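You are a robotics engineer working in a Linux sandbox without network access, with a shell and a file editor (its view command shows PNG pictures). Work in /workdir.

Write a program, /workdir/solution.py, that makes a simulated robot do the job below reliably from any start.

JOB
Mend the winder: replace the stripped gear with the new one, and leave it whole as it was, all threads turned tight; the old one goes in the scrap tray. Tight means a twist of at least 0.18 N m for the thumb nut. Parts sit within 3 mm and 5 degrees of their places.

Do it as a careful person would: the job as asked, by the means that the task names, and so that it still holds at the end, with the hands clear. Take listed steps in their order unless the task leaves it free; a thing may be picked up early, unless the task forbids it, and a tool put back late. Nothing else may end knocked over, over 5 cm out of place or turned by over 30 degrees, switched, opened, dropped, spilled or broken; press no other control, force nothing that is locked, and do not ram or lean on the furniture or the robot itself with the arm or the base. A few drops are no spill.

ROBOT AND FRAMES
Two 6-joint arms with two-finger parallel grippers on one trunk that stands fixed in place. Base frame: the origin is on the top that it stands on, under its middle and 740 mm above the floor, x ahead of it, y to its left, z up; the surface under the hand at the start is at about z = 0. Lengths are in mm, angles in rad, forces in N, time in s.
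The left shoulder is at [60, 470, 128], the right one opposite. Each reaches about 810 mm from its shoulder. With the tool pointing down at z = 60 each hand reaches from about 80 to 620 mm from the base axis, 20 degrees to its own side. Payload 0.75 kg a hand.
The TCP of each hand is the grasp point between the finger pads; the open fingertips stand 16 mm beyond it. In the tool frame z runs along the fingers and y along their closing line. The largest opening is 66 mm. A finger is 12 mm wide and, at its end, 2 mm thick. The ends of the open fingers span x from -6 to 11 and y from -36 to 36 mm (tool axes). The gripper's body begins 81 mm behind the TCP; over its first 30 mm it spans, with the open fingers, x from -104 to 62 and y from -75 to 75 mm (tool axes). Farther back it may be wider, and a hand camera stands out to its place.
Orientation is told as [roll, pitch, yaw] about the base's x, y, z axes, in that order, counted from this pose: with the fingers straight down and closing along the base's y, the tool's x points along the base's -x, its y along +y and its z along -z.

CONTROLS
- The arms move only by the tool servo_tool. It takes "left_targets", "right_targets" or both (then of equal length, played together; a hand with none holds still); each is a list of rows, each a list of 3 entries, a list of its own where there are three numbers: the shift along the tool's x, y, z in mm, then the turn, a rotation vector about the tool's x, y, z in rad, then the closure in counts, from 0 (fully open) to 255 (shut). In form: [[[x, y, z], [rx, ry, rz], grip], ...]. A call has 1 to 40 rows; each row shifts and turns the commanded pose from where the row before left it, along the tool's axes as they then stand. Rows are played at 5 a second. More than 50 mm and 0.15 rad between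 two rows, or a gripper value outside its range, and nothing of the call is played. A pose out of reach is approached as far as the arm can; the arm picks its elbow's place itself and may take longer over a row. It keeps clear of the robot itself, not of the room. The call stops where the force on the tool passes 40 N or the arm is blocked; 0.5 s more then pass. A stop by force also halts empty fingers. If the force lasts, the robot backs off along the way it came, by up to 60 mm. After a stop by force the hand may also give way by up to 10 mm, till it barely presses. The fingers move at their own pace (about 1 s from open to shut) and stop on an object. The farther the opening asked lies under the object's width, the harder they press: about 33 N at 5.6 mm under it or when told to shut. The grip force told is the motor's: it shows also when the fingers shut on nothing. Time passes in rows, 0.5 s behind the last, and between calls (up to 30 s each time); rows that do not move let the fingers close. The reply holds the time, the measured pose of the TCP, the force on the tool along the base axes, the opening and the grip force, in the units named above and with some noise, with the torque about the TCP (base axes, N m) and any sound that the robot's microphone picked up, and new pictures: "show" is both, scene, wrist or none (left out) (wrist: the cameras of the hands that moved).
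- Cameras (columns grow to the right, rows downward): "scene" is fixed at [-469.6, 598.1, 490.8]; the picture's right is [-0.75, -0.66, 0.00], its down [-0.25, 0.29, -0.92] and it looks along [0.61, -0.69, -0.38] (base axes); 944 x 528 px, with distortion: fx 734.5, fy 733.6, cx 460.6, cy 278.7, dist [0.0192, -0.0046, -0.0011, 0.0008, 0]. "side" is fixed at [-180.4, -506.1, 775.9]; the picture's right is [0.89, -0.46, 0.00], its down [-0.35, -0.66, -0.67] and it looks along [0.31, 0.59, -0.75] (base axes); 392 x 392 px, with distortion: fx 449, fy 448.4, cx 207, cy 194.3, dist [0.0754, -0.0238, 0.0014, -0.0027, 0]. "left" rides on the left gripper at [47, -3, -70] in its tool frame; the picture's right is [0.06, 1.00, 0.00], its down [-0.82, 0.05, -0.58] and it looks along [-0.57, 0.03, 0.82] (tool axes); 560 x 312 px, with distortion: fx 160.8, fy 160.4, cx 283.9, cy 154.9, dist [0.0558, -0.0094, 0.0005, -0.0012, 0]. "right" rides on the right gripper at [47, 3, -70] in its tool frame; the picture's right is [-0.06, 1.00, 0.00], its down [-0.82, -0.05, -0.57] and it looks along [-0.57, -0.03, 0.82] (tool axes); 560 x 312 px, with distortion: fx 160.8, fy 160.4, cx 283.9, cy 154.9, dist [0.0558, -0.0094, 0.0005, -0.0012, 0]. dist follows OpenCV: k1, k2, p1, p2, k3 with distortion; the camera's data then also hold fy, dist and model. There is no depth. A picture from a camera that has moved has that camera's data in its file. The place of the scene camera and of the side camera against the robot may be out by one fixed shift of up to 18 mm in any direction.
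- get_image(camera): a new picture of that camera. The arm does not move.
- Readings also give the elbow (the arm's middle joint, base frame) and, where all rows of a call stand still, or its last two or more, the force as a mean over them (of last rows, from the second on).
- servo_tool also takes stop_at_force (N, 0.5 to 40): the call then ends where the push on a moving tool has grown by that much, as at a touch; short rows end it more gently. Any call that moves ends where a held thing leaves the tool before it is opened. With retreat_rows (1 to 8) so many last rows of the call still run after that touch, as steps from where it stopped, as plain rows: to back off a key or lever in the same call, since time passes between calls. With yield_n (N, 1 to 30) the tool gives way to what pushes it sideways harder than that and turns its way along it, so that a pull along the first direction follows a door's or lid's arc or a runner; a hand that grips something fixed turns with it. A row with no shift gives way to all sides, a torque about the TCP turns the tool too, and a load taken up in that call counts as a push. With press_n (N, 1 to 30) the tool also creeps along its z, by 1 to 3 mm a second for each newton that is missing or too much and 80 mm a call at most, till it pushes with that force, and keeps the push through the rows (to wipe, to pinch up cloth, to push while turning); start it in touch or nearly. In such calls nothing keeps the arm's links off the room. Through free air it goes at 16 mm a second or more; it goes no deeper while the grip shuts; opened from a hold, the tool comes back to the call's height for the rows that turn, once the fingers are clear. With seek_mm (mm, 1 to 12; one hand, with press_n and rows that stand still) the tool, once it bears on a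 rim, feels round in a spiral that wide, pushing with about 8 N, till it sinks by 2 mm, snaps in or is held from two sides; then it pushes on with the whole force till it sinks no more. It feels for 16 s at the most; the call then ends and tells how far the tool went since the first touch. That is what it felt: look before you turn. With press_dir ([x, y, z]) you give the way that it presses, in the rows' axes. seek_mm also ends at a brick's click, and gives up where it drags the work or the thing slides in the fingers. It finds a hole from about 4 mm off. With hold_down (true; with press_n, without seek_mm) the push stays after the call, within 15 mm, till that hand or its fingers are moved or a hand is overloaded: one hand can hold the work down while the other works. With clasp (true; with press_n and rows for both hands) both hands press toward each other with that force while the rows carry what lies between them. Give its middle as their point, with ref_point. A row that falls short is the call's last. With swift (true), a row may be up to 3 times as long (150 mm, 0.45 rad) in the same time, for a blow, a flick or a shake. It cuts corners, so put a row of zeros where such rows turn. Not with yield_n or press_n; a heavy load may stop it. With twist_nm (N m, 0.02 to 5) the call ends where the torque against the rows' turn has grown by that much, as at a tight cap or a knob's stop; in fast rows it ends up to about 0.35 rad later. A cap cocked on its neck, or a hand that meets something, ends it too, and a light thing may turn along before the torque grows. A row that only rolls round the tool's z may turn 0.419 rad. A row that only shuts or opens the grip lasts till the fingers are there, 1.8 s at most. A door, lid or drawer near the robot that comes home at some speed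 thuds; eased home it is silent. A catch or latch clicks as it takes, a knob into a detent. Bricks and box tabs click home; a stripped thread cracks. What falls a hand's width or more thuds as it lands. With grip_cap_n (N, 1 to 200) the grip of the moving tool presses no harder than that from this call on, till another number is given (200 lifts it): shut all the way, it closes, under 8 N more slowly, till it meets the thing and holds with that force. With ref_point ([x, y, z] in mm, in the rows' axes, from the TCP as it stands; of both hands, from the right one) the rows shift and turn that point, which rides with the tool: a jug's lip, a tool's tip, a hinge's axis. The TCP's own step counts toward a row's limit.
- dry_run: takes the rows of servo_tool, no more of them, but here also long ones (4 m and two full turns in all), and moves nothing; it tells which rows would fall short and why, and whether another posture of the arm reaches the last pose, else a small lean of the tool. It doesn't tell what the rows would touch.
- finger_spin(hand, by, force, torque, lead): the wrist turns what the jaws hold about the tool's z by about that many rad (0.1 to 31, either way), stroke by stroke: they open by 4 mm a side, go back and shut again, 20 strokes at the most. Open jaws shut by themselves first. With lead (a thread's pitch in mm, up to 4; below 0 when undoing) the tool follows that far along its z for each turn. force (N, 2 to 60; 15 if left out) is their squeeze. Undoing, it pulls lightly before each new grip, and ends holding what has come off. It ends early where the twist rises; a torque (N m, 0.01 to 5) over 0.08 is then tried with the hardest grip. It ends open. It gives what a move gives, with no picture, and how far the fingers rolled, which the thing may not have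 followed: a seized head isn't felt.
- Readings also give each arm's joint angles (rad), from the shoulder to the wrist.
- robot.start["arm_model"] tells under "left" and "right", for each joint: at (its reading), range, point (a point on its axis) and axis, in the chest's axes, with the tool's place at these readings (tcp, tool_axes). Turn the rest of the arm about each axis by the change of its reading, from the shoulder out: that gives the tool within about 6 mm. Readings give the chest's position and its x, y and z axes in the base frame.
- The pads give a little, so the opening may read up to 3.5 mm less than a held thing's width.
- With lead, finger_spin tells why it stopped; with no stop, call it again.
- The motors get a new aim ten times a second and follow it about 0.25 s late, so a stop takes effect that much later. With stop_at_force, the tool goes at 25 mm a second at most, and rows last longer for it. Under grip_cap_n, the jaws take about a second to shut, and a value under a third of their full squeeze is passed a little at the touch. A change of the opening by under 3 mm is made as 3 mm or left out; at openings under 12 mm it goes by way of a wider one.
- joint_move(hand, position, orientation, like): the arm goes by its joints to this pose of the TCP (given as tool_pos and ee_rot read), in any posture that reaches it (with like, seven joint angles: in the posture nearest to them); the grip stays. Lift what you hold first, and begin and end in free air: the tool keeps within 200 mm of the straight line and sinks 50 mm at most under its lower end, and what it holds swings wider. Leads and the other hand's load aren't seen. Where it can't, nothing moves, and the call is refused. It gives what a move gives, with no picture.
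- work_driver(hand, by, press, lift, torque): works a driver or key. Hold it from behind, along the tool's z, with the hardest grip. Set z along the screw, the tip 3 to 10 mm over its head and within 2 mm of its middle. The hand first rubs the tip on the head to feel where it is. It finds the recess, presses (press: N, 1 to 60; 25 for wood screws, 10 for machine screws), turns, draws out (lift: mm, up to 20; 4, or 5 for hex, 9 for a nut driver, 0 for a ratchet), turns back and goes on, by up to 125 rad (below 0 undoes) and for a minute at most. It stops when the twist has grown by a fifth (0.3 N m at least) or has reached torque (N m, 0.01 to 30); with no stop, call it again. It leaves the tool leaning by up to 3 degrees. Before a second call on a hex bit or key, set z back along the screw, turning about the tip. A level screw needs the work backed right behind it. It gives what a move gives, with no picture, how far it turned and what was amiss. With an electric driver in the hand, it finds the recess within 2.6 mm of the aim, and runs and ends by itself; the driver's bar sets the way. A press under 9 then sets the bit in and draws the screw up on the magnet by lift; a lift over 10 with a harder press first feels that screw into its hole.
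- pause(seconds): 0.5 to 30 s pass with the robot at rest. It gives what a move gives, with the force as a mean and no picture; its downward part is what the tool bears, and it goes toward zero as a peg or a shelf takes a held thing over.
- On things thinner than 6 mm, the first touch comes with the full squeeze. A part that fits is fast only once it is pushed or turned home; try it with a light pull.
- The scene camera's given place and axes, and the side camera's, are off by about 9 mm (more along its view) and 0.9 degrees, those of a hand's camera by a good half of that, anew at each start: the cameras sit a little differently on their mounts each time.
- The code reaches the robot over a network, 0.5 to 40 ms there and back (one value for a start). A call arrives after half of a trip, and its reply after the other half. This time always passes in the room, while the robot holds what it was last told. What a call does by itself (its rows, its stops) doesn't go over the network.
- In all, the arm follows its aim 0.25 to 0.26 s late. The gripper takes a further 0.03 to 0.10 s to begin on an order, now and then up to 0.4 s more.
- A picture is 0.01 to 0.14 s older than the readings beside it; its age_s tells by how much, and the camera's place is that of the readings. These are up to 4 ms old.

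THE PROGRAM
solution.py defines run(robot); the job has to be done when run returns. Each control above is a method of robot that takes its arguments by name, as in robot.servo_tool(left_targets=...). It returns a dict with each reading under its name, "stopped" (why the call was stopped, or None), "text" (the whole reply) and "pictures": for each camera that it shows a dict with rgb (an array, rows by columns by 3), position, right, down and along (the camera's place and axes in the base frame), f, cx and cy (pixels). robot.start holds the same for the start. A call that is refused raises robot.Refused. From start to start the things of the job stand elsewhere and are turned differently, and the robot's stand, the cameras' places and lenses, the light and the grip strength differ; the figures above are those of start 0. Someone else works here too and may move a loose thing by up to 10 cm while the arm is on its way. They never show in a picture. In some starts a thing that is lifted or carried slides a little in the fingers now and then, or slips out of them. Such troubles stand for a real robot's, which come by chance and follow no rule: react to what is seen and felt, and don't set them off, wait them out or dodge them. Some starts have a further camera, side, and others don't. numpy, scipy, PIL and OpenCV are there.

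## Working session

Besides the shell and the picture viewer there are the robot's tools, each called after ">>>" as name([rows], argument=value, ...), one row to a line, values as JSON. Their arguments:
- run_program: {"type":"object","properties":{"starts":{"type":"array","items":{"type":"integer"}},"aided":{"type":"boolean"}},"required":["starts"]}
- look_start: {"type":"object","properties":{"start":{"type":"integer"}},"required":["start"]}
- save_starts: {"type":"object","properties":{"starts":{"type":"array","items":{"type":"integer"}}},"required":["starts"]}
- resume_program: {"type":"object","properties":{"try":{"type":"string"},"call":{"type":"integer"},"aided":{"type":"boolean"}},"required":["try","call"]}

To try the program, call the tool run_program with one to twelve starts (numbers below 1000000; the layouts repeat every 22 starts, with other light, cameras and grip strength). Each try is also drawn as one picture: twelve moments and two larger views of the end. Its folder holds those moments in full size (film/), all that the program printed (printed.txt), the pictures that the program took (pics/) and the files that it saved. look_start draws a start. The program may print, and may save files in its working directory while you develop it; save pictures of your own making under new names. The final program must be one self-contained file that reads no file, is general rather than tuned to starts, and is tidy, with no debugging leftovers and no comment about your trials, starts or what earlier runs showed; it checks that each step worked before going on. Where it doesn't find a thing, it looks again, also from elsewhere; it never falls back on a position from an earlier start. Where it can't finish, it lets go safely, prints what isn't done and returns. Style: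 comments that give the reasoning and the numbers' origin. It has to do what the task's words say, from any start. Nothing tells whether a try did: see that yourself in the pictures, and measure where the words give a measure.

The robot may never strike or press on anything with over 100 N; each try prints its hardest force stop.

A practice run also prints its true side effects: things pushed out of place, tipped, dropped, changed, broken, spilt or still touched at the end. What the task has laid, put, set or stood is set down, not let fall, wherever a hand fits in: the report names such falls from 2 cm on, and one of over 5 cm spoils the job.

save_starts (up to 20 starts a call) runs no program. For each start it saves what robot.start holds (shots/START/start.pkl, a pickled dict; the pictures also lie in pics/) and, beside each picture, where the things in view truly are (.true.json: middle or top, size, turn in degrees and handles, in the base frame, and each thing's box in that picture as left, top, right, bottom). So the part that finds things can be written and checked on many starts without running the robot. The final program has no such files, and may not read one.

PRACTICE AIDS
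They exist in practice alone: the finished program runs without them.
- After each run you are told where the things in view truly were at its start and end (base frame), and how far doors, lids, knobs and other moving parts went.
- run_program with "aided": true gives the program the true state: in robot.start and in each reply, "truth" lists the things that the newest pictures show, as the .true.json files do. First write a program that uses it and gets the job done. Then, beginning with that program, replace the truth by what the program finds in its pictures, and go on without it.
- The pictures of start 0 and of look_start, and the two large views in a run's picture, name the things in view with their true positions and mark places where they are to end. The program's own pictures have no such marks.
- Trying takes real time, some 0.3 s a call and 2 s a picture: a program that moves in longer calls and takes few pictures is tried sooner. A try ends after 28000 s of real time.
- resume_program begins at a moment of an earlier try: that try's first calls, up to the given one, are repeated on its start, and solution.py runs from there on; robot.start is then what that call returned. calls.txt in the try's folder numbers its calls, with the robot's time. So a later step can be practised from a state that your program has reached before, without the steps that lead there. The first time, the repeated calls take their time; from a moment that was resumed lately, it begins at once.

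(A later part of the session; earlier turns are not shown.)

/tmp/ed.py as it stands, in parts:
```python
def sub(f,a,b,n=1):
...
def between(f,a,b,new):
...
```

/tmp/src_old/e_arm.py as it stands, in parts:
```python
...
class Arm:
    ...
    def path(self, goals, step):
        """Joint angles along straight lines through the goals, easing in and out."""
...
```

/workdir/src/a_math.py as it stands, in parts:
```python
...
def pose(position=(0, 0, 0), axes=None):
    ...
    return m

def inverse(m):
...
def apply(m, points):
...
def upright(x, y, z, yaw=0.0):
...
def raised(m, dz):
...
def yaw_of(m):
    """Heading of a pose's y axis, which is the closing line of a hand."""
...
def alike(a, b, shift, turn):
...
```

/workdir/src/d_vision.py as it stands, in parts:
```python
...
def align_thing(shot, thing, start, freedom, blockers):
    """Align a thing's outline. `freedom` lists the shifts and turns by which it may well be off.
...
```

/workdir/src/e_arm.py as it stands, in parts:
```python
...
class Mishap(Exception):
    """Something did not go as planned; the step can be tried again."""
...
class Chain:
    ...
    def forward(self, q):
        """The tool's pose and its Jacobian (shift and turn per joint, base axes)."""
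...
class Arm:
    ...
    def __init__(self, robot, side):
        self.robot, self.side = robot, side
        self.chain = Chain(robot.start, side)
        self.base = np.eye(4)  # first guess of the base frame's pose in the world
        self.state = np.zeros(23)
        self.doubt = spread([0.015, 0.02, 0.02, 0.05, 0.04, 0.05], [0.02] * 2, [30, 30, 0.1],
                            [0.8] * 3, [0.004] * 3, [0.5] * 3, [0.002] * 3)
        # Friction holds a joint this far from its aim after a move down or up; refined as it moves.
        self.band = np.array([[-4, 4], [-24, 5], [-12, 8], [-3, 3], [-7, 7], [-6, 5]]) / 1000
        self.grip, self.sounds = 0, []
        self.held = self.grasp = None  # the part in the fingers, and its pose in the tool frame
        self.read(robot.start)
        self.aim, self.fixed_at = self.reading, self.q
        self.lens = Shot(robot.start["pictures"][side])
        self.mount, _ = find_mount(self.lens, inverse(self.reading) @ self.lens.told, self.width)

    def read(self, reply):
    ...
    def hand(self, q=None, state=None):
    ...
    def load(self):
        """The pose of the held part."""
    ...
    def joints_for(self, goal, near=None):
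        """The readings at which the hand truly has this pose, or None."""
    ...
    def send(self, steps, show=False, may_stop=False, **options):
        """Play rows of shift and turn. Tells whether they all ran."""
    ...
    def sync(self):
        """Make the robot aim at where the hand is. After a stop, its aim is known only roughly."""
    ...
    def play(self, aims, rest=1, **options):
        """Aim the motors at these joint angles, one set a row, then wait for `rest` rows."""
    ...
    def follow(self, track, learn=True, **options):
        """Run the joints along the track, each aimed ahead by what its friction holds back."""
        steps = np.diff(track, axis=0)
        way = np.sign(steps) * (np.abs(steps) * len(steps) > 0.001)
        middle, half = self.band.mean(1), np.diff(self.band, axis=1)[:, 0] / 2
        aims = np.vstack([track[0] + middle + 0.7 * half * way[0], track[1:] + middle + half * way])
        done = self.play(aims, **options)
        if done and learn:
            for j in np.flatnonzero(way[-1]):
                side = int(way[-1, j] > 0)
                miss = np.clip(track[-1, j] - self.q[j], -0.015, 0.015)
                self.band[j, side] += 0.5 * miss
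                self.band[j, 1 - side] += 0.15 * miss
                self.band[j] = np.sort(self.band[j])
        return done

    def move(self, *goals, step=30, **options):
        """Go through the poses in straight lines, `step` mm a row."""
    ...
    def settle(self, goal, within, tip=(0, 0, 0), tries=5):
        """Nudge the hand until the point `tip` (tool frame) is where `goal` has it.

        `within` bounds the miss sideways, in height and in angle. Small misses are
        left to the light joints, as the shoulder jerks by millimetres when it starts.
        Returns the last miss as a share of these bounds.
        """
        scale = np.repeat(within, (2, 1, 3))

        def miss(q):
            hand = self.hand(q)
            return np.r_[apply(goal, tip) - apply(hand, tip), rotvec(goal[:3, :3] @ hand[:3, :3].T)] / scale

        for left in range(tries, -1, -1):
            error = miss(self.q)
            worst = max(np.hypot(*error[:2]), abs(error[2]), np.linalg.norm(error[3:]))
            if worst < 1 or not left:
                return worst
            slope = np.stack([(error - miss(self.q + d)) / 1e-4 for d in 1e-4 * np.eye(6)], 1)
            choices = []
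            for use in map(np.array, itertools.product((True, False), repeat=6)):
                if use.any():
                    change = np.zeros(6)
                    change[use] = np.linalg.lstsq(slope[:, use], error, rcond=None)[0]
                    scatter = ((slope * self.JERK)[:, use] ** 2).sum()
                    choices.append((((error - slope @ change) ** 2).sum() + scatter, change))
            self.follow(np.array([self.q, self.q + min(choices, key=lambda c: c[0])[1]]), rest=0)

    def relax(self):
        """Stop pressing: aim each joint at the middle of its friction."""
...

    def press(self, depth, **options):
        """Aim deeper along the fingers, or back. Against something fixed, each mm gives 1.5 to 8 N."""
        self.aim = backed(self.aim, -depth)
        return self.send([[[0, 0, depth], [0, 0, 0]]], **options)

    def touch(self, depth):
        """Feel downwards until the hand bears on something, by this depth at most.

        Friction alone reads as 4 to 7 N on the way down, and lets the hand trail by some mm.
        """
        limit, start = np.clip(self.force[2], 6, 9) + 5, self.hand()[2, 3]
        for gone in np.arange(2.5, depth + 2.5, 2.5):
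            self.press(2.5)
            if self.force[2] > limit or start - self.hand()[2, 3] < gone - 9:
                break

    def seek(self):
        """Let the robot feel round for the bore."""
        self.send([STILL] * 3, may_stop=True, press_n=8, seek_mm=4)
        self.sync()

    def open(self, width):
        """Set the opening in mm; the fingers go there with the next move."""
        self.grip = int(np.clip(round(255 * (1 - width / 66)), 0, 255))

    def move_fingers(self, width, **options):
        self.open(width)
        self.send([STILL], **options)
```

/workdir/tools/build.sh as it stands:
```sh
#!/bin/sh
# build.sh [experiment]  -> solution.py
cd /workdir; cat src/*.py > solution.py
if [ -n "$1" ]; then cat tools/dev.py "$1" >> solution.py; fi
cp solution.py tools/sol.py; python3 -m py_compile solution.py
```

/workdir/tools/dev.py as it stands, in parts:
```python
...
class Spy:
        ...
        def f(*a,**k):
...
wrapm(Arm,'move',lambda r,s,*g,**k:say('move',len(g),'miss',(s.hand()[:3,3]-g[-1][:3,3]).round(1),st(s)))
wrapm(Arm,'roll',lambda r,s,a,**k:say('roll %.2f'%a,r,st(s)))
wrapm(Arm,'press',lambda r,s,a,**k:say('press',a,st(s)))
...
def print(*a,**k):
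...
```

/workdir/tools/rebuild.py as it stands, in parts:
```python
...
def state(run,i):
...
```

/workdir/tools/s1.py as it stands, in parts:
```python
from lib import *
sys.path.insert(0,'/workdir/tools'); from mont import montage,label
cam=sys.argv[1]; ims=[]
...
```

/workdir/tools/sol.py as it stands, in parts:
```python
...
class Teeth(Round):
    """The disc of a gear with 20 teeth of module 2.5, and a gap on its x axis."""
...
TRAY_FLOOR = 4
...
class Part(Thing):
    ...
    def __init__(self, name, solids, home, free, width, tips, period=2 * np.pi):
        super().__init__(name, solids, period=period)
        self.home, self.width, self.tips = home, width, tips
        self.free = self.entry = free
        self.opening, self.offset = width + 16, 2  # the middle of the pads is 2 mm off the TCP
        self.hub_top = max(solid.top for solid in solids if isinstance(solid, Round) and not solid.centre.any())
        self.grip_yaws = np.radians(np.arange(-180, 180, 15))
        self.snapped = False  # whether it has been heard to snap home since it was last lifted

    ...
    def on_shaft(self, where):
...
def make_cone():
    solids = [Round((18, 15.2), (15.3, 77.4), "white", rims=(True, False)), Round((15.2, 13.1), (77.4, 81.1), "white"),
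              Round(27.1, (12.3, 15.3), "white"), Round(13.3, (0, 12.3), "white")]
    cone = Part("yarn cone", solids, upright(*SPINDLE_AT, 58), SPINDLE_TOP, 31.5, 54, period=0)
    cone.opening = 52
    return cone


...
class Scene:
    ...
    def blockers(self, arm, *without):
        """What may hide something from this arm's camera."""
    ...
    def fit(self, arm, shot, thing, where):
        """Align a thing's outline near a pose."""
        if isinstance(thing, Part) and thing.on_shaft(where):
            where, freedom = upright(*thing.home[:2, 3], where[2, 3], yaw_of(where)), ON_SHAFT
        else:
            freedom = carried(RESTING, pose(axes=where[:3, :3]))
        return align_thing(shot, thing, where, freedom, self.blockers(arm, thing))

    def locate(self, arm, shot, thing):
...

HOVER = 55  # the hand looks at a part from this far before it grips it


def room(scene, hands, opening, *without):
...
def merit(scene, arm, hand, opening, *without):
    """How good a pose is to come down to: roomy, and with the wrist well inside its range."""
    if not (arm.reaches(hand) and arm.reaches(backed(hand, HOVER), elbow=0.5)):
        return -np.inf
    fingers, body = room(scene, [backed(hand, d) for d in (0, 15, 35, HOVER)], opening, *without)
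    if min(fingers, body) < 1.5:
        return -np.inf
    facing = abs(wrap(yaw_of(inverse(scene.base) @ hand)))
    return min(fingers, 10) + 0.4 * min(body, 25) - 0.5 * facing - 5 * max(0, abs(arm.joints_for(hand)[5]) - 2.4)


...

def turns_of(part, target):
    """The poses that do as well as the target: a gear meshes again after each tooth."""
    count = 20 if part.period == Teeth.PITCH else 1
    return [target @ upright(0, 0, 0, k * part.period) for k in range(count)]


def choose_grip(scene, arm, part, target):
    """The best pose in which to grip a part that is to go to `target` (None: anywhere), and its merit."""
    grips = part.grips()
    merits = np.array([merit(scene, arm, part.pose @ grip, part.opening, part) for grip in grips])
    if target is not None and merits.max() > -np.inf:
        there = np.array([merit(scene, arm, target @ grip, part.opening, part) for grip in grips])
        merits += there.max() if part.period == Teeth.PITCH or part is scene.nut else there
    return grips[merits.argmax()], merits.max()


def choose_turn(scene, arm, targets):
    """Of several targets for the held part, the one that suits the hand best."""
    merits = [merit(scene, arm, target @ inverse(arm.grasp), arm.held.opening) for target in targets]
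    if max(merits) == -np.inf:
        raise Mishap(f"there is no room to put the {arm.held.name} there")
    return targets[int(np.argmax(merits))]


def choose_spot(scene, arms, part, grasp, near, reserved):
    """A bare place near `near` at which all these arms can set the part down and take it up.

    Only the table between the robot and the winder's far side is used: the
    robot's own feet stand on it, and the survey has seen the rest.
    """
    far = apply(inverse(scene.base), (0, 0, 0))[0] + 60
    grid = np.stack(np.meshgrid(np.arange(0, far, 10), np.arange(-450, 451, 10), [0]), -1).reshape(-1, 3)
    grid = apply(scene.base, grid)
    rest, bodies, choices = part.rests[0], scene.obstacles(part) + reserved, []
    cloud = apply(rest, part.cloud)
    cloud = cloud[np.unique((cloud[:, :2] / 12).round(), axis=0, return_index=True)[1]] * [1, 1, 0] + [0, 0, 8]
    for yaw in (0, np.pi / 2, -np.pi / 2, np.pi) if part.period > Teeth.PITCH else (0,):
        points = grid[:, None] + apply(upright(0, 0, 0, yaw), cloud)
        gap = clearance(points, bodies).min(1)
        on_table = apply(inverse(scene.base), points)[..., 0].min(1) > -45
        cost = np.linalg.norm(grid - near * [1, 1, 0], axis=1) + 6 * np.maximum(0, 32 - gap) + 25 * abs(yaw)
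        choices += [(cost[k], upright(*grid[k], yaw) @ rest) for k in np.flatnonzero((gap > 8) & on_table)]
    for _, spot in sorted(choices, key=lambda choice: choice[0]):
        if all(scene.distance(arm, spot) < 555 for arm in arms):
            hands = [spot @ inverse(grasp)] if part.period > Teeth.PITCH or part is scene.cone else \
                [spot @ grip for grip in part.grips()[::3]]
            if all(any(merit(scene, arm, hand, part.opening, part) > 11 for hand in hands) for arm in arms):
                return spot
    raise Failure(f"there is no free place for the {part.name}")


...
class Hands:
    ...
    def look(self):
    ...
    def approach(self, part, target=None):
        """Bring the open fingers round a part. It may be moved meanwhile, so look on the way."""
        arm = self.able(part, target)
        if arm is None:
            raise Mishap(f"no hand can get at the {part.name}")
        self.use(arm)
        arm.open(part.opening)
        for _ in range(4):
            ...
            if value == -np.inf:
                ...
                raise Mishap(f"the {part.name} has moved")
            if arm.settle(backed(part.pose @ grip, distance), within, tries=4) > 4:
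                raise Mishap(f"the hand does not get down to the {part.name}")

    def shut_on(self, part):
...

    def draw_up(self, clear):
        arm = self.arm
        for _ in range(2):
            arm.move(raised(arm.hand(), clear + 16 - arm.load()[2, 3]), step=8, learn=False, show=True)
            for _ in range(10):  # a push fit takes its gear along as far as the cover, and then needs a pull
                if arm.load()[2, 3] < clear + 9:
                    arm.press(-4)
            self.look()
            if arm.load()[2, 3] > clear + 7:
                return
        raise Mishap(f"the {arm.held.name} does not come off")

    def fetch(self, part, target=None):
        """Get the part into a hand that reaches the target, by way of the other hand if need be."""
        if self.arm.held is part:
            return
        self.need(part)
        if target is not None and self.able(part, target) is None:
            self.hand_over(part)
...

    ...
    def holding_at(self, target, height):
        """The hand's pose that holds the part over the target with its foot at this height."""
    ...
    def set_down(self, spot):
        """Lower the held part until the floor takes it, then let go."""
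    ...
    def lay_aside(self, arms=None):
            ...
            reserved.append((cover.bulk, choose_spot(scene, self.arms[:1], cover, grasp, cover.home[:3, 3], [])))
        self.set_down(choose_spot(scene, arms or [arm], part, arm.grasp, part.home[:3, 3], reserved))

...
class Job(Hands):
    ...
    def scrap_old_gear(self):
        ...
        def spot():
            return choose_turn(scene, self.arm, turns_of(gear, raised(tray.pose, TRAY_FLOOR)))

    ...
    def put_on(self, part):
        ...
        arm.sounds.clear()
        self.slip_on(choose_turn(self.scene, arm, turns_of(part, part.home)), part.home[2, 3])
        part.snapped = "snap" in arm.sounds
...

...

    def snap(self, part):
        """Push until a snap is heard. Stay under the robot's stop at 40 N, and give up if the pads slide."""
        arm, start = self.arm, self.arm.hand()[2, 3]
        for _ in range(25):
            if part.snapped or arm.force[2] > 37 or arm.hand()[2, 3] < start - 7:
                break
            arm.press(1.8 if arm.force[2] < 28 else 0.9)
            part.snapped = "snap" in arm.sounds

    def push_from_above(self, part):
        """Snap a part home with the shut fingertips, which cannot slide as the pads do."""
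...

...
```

```bash
cd /workdir && cat tools/ed.py && cat > /tmp/p.py <<'E'
import sys; sys.path.insert(0,'/workdir/tools')
from ed import *
sub('e_arm','''    JERK =''','''    STIFFNESS = np.array([80, 220, 270, 22, 60, 10])  # of the joints, roughly, in N m a rad
    CONTACT = 14  # N; friction alone reads as 4 to 7 N on the way down and 8 to 12 N on the way up
    JERK =''')
sub('e_arm','''        if done and learn:''','''        if done and learn and abs(self.force[2]) < self.CONTACT:''')
sub('e_arm','''            if worst < 1 or not left:
''','''            if worst < 1 or not left or (self.force[2] > self.CONTACT and error[2] < -1):
''')
between('e_arm','    def press(self','    def seek(','''    def touch(self, depth):
        """Feel downwards until the hand bears on something, by this depth at most.

        In free air the hand trails by some mm. Against something fixed, each step adds 4 to 15 N.
        """
        limit, start = np.clip(self.force[2] + 5, 11, self.CONTACT), self.hand()[2, 3]
        for gone in np.arange(2.5, depth + 2.5, 2.5):
            down = self.hand()[2, :3] * -2.5
            self.aim = self.aim @ pose(down)
            self.send([[down.tolist(), [0, 0, 0]]])
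            if self.force[2] > limit or start - self.hand()[2, 3] < gone - 9:
                break

    def bear_down(self, force):
        """Push with about this force, or pull if it is negative, the arm being one lever about the shoulder.

        The other joints stay locked by their friction. If they all had to move, as for a
        straight line, the friction of a stretched arm would take up most of the 40 N limit.
        """
        torques = -force * self.chain.forward(self.q)[1][2] / 1000
        slack = self.band.mean(1)
        slack[1] = self.band[1, int(torques[1] > 0)]
        self.play([self.q + slack + torques / self.STIFFNESS], rest=0)

    def strained(self):
        """Whether one more step of force would run into the robot's stop at 40 N."""
        return np.linalg.norm(self.force) > 36

''')
between('i_job','    def draw_up(','    def fetch(','''    def draw_up(self, clear):
        """Raise the held part until its foot is above the height `clear`."""
        arm, part = self.arm, self.arm.held
        way = upright(*part.home[:3, 3], yaw_of(arm.load())) if part.on_shaft(arm.load()) else arm.load()
        arm.move(self.holding_at(way, clear + 16), step=8, learn=False, show=True, may_stop=True)
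        if arm.load()[2, 3] < clear + 9:  # a push fit takes its gear along as far as the cover
            if arm.reply["stopped"]:
                arm.sync()
            for force in range(8, 60, 3):
                arm.bear_down(-force)
                if arm.strained() or arm.load()[2, 3] > clear + 9:
                    break
            arm.relax()
        self.look()
        if arm.load()[2, 3] < clear + 7:
            raise Mishap(f"the {part.name} does not come off")

''')
sub('i_job','''tries=4) > 4:
''','''tries=4) > 4:
                self.scene.blocked.append(part.pose @ grip)
''')
sub('i_job','''        self.set_down(choose_spot(scene, arms or [arm], part, arm.grasp, part.home[:3, 3], reserved))''','''        spot = choose_spot(scene, arms or [arm], part, arm.grasp, part.home[:3, 3], reserved)
        self.set_down(choose_turn(scene, arm, spot))''')
sub('j_steps','choose_turn(scene, self.arm, turns_of(gear, raised(tray.pose, TRAY_FLOOR)))','choose_turn(scene, self.arm, raised(tray.pose, TRAY_FLOOR))')
sub('j_steps','choose_turn(self.scene, arm, turns_of(part, part.home))','choose_turn(self.scene, arm, part.home)')
between('j_steps','    def snap(','    def push_from_above','''    def snap(self, part):
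        """Push harder and harder until a snap is heard. Give up if the pads slide."""
        arm, start = self.arm, self.arm.hand()[2, 3]
        for force in np.arange(8, 60, 2.5):
            if part.snapped or arm.strained() or arm.hand()[2, 3] < start - 7:
                break
            arm.bear_down(force)
            part.snapped = "snap" in arm.sounds

''')
sub('g_scene','''        self.base = np.eye(4)
''','''        self.base = np.eye(4)
        self.blocked = []  # poses that the hand could not get down to
''')
sub('g_scene','''        return align_thing(shot, thing, where, freedom, self.blockers(arm, thing))
''','''        fit = align_thing(shot, thing, where, freedom, self.blockers(arm, thing))
        sunk = -apply(fit.pose, thing.cloud)[:, 2].min()  # one camera tells the distance least well
        fit.pose = raised(fit.pose, max(0, sunk - 1.2))
        return fit
''')
sub('h_plan','''HOVER = 55  # the hand looks at a part from this far before it grips it
''','''HOVER = 55  # the hand looks at a part from this far before it grips it
ROOMY = 17  # the merit of a pose that leaves the fingers about 7 mm
''')
sub('h_plan','''    return min(fingers, 10) + 0.4 * min(body, 25) - 0.5 * facing - 5 * max(0, abs(arm.joints_for(hand)[5]) - 2.4)
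''','''    value = 2 * min(fingers, body / 2, 8) + 0.3 * min(fingers, 12) + 0.1 * min(body, 25) - 0.5 * facing
    value -= 10 * sum(alike(hand, other, 10, 0.2) for other in scene.blocked)
    return value - 5 * max(0, abs(arm.joints_for(hand)[5]) - 2.4)
''')
between('h_plan','def turns_of','def choose_spot','''def turns_of(part, target):
    """The poses that do as well as the target: a round part may be turned, and a gear by whole teeth."""
    count = 20 if part.period <= Teeth.PITCH else 1
    return [target @ upright(0, 0, 0, k * Teeth.PITCH) for k in range(count)]


def choose_grip(scene, arm, part, target):
    """The best pose in which to grip a part that is to go to `target` (None: anywhere), and its merit."""
    grips = part.grips()
    merits = np.array([merit(scene, arm, part.pose @ grip, part.opening, part) for grip in grips])
    if target is not None and merits.max() > -np.inf:
        there = np.array([merit(scene, arm, target @ grip, part.opening, part) for grip in grips])
        merits += np.maximum(there, there.max() - part.loyalty)
    return grips[merits.argmax()], merits.max()


def choose_turn(scene, arm, target):
    """The turn of the held part at its target that suits the hand best."""
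    part = arm.held
    targets = turns_of(part, target)
    merits = np.array([merit(scene, arm, turn @ inverse(arm.grasp), part.opening) for turn in targets])
    if merits.max() == -np.inf:
        raise Mishap(f"there is no room to put the {part.name} there")
    merits[1:] -= part.loyalty
    return targets[merits.argmax()]


''')
sub('h_plan','6 * np.maximum(0, 32 - gap)','8 * np.maximum(0, 38 - gap)')
sub('h_plan','''            hands = [spot @ inverse(grasp)] if part.period > Teeth.PITCH or part is scene.cone else \\
                [spot @ grip for grip in part.grips()[::3]]
            if all(any(merit(scene, arm, hand, part.opening, part) > 11 for hand in hands) for arm in arms):''','''            hands = [turn @ inverse(grasp) for turn in turns_of(part, spot)[::2]]
            if all(any(merit(scene, arm, hand, part.opening, part) > ROOMY for hand in hands) for arm in arms):''')
sub('c_parts','''        self.snapped = False''','''        self.loyalty = np.inf if period > Teeth.PITCH else 0  # how much merit it is worth to keep its turn
        self.snapped = False''')
sub('c_parts','''    cone.opening = 52
''','''    cone.opening, cone.loyalty = 52, 8
''')
E
python3 /tmp/p.py && sed -i "s/wrapm(Arm,'roll',lambda r,s,a,\*\*k:/wrapm(Arm,'roll',lambda r,s,a,*b,**k:/; s/^wrapm(Arm,'press'.*/wrapm(Arm,'bear_down',lambda r,s,a:say('bear',a,st(s))); wrapm(Arm,'touch',lambda r,s,a:say('touch %.1f'%a,st(s)))/" tools/dev.py && grep -n "press(" src/*.py; grep -n "class Fit" -A12 src/d_vision.py; cat src/a_math.py | sed -n 1,103p
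```

```text
def sub(f,a,b,n=1):
    s=open('/workdir/src/'+f).read(); assert s.count(a)>=1,(f,a[:50]); open('/workdir/src/'+f,'w').write(s.replace(a,b,n))
def between(f,a,b,new):
    s=open('/workdir/src/'+f).read(); i=s.index(a); j=s.index(b,i) if b else len(s); open('/workdir/src/'+f,'w').write(s[:i]+new+s[j:])
98:class Fit:
99-    """A pose found in a picture, its covariance, and the share of the outline that matched."""
100-
101-    def __init__(self, where, covariance, match, count):
102-        self.pose, self.covariance, self.match, self.count = where, covariance, match, count
103-
104-
105-def align(shot, edges_at, start, prior, covariance, reaches):
106-    """Move a pose until its outline lies on the picture's edges.
107-
108-    edges_at(pose) gives the outline in the world. The pose is held near `prior`
109-    by `covariance`, which is told in the pose's own axes.
110-    """
import itertools
from functools import partial

import cv2
import numpy as np
from scipy.spatial.transform import Rotation

# ---------------------------------------------------------------- poses

DOWN = np.diag([-1.0, 1.0, -1.0])  # tool axes with the fingers straight down at yaw 0


def rotation(vector):
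    return cv2.Rodrigues(np.array(vector, float))[0]


def rotvec(matrix):
    return Rotation.from_matrix(matrix).as_rotvec()


def pose(position=(0, 0, 0), axes=None):
    m = np.eye(4)
    m[:3, 3] = position
    if axes is not None:
        m[:3, :3] = axes
    return m


def inverse(m):
    return pose(-m[:3, :3].T @ m[:3, 3], m[:3, :3].T)


def apply(m, points):
    return np.asarray(points, float) @ m[:3, :3].T + m[:3, 3]


def twist(x):
    """The pose for a shift x[:3] and a turn x[3:]."""
    return pose(x[:3], rotation(x[3:]))


def untwist(m):
    return np.r_[m[:3, 3], rotvec(m[:3, :3])]


def upright(x, y, z, yaw=0.0):
    return pose((x, y, z), rotation((0, 0, yaw)))


def hand_at(x, y, z, yaw=0.0):
    return upright(x, y, z, yaw) @ pose(axes=DOWN)


def raised(m, dz):
    return pose((0, 0, dz)) @ m


def yaw_of(m):
    """Heading of a pose's y axis, which is the closing line of a hand."""
    return np.arctan2(-m[0, 1], m[1, 1])


def tilt_of(m):
    return np.arccos(np.clip(m[2, 2], -1, 1))


def wrap(angle, period=2 * np.pi):
    return (angle + period / 2) % period - period / 2


def spread(*deviations):
    """A covariance from standard deviations."""
    return np.diag(np.hstack(deviations).astype(float) ** 2)


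def carried(changes, m):
    """From small shifts and turns of a pose (rows, in its own axes), those of pose @ m."""
    return np.c_[changes[:, :3] + np.cross(changes[:, 3:], m[:3, 3]), changes[:, 3:]] @ np.kron(np.eye(2), m[:3, :3])


def unit(v):
    return v / (np.linalg.norm(v, axis=-1, keepdims=True) + 1e-12)


def ramp(value, low, high):
    return np.clip((value - low) / (high - low), 0, 1)


def apart(a, b):
    """Distance between two poses as seen from above."""
    return np.hypot(*(a[:2, 3] - b[:2, 3]))


def alike(a, b, shift, turn):
    change = untwist(inverse(a) @ b)
    return np.linalg.norm(change[:3]) < shift and np.linalg.norm(change[3:]) < turn


def backed(hand, distance):
    """A hand's pose drawn back along its fingers."""
    return hand @ pose((0, 0, -distance))

Traceback (most recent call last):
  File "/tmp/p.py", line 3, in <module>
    sub('e_arm','''    JERK =''','''    STIFFNESS = np.array([80, 220, 270, 22, 60, 10])  # of the joints, roughly, in N m a rad
    ~~~^^^^^^^^^^^^^^^^^^^^^^^^^^^^^^^^^^^^^^^^^^^^^^^^^^^^^^^^^^^^^^^^^^^^^^^^^^^^^^^^^^^^^^^^^^^^^^^^^^^^^^^^^^^^^^^^^^^^^^^^^
  File "/workdir/tools/ed.py", line 2, in sub
    s=open('/workdir/src/'+f).read(); assert s.count(a)>=1,(f,a[:50]); open('/workdir/src/'+f,'w').write(s.replace(a,b,n))
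      ~~~~^^^^^^^^^^^^^^^^^^^
FileNotFoundError: [Errno 2] No such file or directory: '/workdir/src/e_arm'
```

```bash
cd /workdir && cat > tools/ed.py <<'E'
def _p(f): return '/workdir/src/'+f+('' if f.endswith('.py') else '.py')
def sub(f,a,b,n=1):
    s=open(_p(f)).read(); assert s.count(a)>=1,(f,a[:50]); open(_p(f),'w').write(s.replace(a,b,n))
def between(f,a,b,new):
    s=open(_p(f)).read(); i=s.index(a); j=s.index(b,i) if b else len(s); open(_p(f),'w').write(s[:i]+new+s[j:])
E
python3 /tmp/p.py && sed -i "s/wrapm(Arm,'roll',lambda r,s,a,\*\*k:/wrapm(Arm,'roll',lambda r,s,a,*b,**k:/; s/^wrapm(Arm,'press'.*/wrapm(Arm,'bear_down',lambda r,s,a:say('bear',a,st(s))); wrapm(Arm,'touch',lambda r,s,a:say('touch %.1f'%a,st(s)))/" tools/dev.py; grep -n "press(" src/*.py; tools/build.sh /tmp/e0.py; cd tools; cat > /tmp/q.py <<'E'
import sys; sys.path.insert(0,'/workdir/tools')
from rebuild import *
import time
for run,i,name in(('019_start10',91,'nut'),('019_start13',20,'cone'),('019_start13',36,'crank'),('019_start5',110,'nut')):
    L,sc,arms=state(run,i); arm=arms[0]; p=getattr(sc,name); p.pose=None; t=time.time()
    g=inverse(p.grips()[len(p.grips())//2+(name=='crank')-1*(name=='crank')])
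    res=[(sc.cover.bulk,choose_spot(sc,arms[:1],sc.cover,inverse(choose_grip(sc,arms[0],sc.cover,None)[0]),sc.cover.home[:3,3],[]))] if name=='nut' else []
    print(run,name,[r[1][:3,3].round() for r in res],choose_spot(sc,[arm],p,g,p.home[:3,3],res)[:3,3].round(),'%.1fs'%(time.time()-t))
E
python3 /tmp/q.py
```

```text
019_start10 nut [array([-152.,   19.,    0.])] [-114.  -82.    0.] 4.3s
019_start13 cone [] [-120.  116.    0.] 0.1s
019_start13 crank [] [-90. 156.   3.] 0.4s
019_start5 nut [array([-146.,   61.,    0.])] [-109.  222.    0.] 3.5s
```

>>> run_program(starts=[0,5,10,13], aided=true)

```text
start 0: the program ran to its end; ended at 605 s after 355 calls; force stops 0; side effects: none; picture: runs/020_start0/film.png
truly, at the start (base frame, mm): drive gear middle [135.0, 60.0, 47.0], turned -90.0 degrees; cone gear middle [135.0, -45.0, 44.0], turned -90.0 degrees; new gear middle [46.0, -242.0, 11.0], turned 80.0 degrees; gear cover middle [135.0, 15.0, 37.0], turned -90.0 degrees; thumb nut middle [135.0, 0.0, 65.0], turned -90.0 degrees; crank middle [135.0, 81.0, 88.0], turned -90.0 degrees; yarn cone middle [135.0, -45.0, 99.0], turned -90.0 degrees; winder scrap top [130.0, 290.0, 4.0], turned -90.0 degrees; leaflet middle [390.0, 130.0, 133.0], turned -86.0 degrees; scrap tray middle [130.0, 290.0, 11.0], turned -90.0 degrees; yarn cake middle [500.0, -400.0, 30.0], turned -180.0 degrees
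truly, at the end (base frame, mm): drive gear middle [135.0, 60.0, 47.0], turned -88.0 degrees; cone gear middle [135.0, -45.0, 44.0], turned -91.0 degrees; new gear middle [135.0, 0.0, 29.0], turned 161.0 degrees; gear cover middle [135.0, 14.0, 37.0], turned -90.0 degrees; thumb nut middle [135.0, 0.0, 65.0], turned -73.0 degrees; crank middle [135.0, 81.0, 88.0], turned -90.0 degrees; yarn cone middle [135.0, -45.0, 99.0], turned -90.0 degrees; stripped gear middle [132.0, 290.0, 15.0], turned -145.0 degrees; winder scrap top [130.0, 290.0, 4.0], turned -90.0 degrees; yarn cake middle [465.0, -505.0, 30.0], turned -180.0 degrees; yarn cake middle [500.0, -400.0, 30.0], turned -180.0 degrees; yarn cake middle [500.0, -610.0, 30.0], turned -180.0 degrees; scrap tray middle [130.0, 290.0, 11.0], turned -90.0 degrees; leaflet middle [390.0, 130.0, 133.0], turned -86.0 degrees
[355] The winder is mended.

start 5: the program ran to its end; ended at 636 s after 345 calls; force stops 0; side effects: none; picture: runs/020_start5/film.png
truly, at the start (base frame, mm): drive gear middle [235.0, 160.0, 47.0], turned -90.0 degrees; cone gear middle [235.0, 55.0, 44.0], turned -90.0 degrees; new gear middle [307.0, -101.0, 11.0], turned -74.0 degrees; gear cover middle [235.0, 115.0, 37.0], turned -90.0 degrees; thumb nut middle [235.0, 100.0, 65.0], turned -90.0 degrees; crank middle [235.0, 181.0, 88.0], turned -90.0 degrees; yarn cone middle [235.0, 55.0, 99.0], turned -90.0 degrees; winder scrap top [230.0, 390.0, 4.0], turned -90.0 degrees; scrap tray middle [230.0, 390.0, 11.0], turned -90.0 degrees; leaflet middle [535.0, 228.0, 133.0], turned -79.0 degrees; yarn cake middle [565.0, -405.0, 30.0], turned -180.0 degrees; yarn cake middle [600.0, -510.0, 30.0],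 turned -180.0 degrees
truly, at the end (base frame, mm): drive gear middle [235.0, 160.0, 47.0], turned -90.0 degrees; cone gear middle [235.0, 55.0, 44.0], turned -90.0 degrees; new gear middle [235.0, 100.0, 29.0], turned 0.0 degrees; gear cover middle [236.0, 116.0, 37.0], turned -90.0 degrees; thumb nut middle [235.0, 100.0, 65.0], turned -120.0 degrees; crank middle [234.0, 181.0, 88.0], turned -89.0 degrees; yarn cone middle [235.0, 55.0, 99.0], turned -89.0 degrees; stripped gear middle [233.0, 391.0, 15.0], turned -160.0 degrees; winder scrap top [230.0, 390.0, 4.0], turned -90.0 degrees; scrap tray middle [230.0, 390.0, 11.0], turned -90.0 degrees; yarn cake middle [565.0, -405.0, 30.0], turned -180.0 degrees; leaflet middle [535.0, 228.0, 133.0], turned -79.0 degrees; yarn cake middle [600.0, -510.0, 30.0], turned -180.0 degrees; yarn cake middle [600.0, -300.0, 30.0], turned -180.0 degrees
[345] The winder is mended.

start 10: the program ran to its end; ended at 413 s after 205 calls; force stops 0; side effects: none; picture: runs/020_start10/film.png
truly, at the start (base frame, mm): drive gear middle [235.0, 160.0, 47.0], turned -90.0 degrees; cone gear middle [235.0, 55.0, 44.0], turned -90.0 degrees; new gear middle [83.0, 199.0, 11.0], turned 103.0 degrees; gear cover middle [235.0, 115.0, 37.0], turned -90.0 degrees; thumb nut middle [235.0, 100.0, 65.0], turned -90.0 degrees; crank middle [235.0, 181.0, 88.0], turned -90.0 degrees; yarn cone middle [235.0, 55.0, 99.0], turned -90.0 degrees; winder scrap top [230.0, 390.0, 4.0], turned -90.0 degrees; leaflet middle [417.0, 214.0, 133.0], turned -90.0 degrees; scrap tray middle [230.0, 390.0, 11.0], turned -90.0 degrees; yarn cake middle [565.0, -405.0, 30.0], turned -180.0 degrees; yarn cake middle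 [600.0, -510.0, 30.0], turned -180.0 degrees
truly, at the end (base frame, mm): drive gear middle [235.0, 160.0, 47.0], turned -90.0 degrees; cone gear middle [235.0, 55.0, 44.0], turned -90.0 degrees; new gear middle [235.0, 100.0, 29.0], turned -179.0 degrees; gear cover middle [235.0, 114.0, 37.0], turned -90.0 degrees; thumb nut middle [132.0, 145.0, 6.0], turned -152.0 degrees; crank middle [136.0, 279.0, 20.0], turned -90.0 degrees; yarn cone middle [12.0, 117.0, 41.0], turned -90.0 degrees; stripped gear middle [229.0, 392.0, 15.0], turned -161.0 degrees; winder scrap top [230.0, 390.0, 4.0], turned -90.0 degrees; scrap tray middle [230.0, 390.0, 11.0], turned -90.0 degrees; leaflet middle [417.0, 214.0, 133.0], turned -90.0 degrees; yarn cake middle [565.0, -405.0, 30.0], turned -180.0 degrees; yarn cake middle [600.0, -510.0, 30.0], turned -180.0 degrees
[183] While screwing the thumb nut tight: the thumb nut slipped out of the fingers.
[205] Stopped, as the thumb nut is nowhere to be seen. Not done: screwing the thumb nut tight; fitting the crank; fitting the yarn cone; taking the hands away.

start 13: the program ran to its end; ended at 556 s after 297 calls; force stops 0; side effects: none; picture: runs/020_start13/film.png
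truly, at the start (base frame, mm): drive gear middle [135.0, 60.0, 47.0], turned -90.0 degrees; cone gear middle [135.0, -45.0, 44.0], turned -90.0 degrees; new gear middle [239.0, -108.0, 11.0], turned -31.0 degrees; gear cover middle [135.0, 15.0, 37.0], turned -90.0 degrees; thumb nut middle [135.0, 0.0, 65.0], turned -90.0 degrees; crank middle [135.0, 81.0, 88.0], turned -90.0 degrees; yarn cone middle [135.0, -45.0, 99.0], turned -90.0 degrees; winder scrap top [130.0, 290.0, 4.0], turned -90.0 degrees; leaflet middle [344.0, 176.0, 133.0], turned -95.0 degrees; scrap tray middle [130.0, 290.0, 11.0], turned -90.0 degrees; yarn cake middle [500.0, -400.0, 30.0], turned 180.0 degrees
truly, at the end (base frame, mm): drive gear middle [135.0, 60.0, 47.0], turned -89.0 degrees; cone gear middle [135.0, -45.0, 44.0], turned -91.0 degrees; new gear middle [135.0, 0.0, 29.0], turned 107.0 degrees; gear cover middle [134.0, 15.0, 37.0], turned -90.0 degrees; thumb nut middle [135.0, 0.0, 65.0], turned -66.0 degrees; crank middle [26.0, 339.0, 11.0], turned 2.0 degrees; yarn cone middle [125.0, 174.0, 41.0], turned -90.0 degrees; stripped gear middle [130.0, 293.0, 15.0], turned 19.0 degrees; winder scrap top [130.0, 290.0, 4.0], turned -90.0 degrees; yarn cake middle [465.0, -505.0, 30.0], turned 180.0 degrees; yarn cake middle [500.0, -400.0, 30.0], turned 180.0 degrees; leaflet middle [344.0, 176.0, 133.0], turned -95.0 degrees; yarn cake middle [500.0, -610.0, 30.0], turned 180.0 degrees; scrap tray middle [130.0, 290.0, 11.0], turned -90.0 degrees
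[50] While taking the thumb nut off: the hand does not get down to the thumb nut.
[282] While fitting the crank: no hand can get at the crank.
[284] While fitting the crank: no hand can get at the crank.
[286] While fitting the crank: no hand can get at the crank.
[288] While fitting the crank: no hand can get at the crank.
[290] While fitting the crank: no hand can get at the crank.
[292] While fitting the crank: no hand can get at the crank.
[294] While fitting the crank: no hand can get at the crank.
[297] Stopped, as it went wrong too often. Not done: fitting the crank; fitting the yarn cone; taking the hands away.
```

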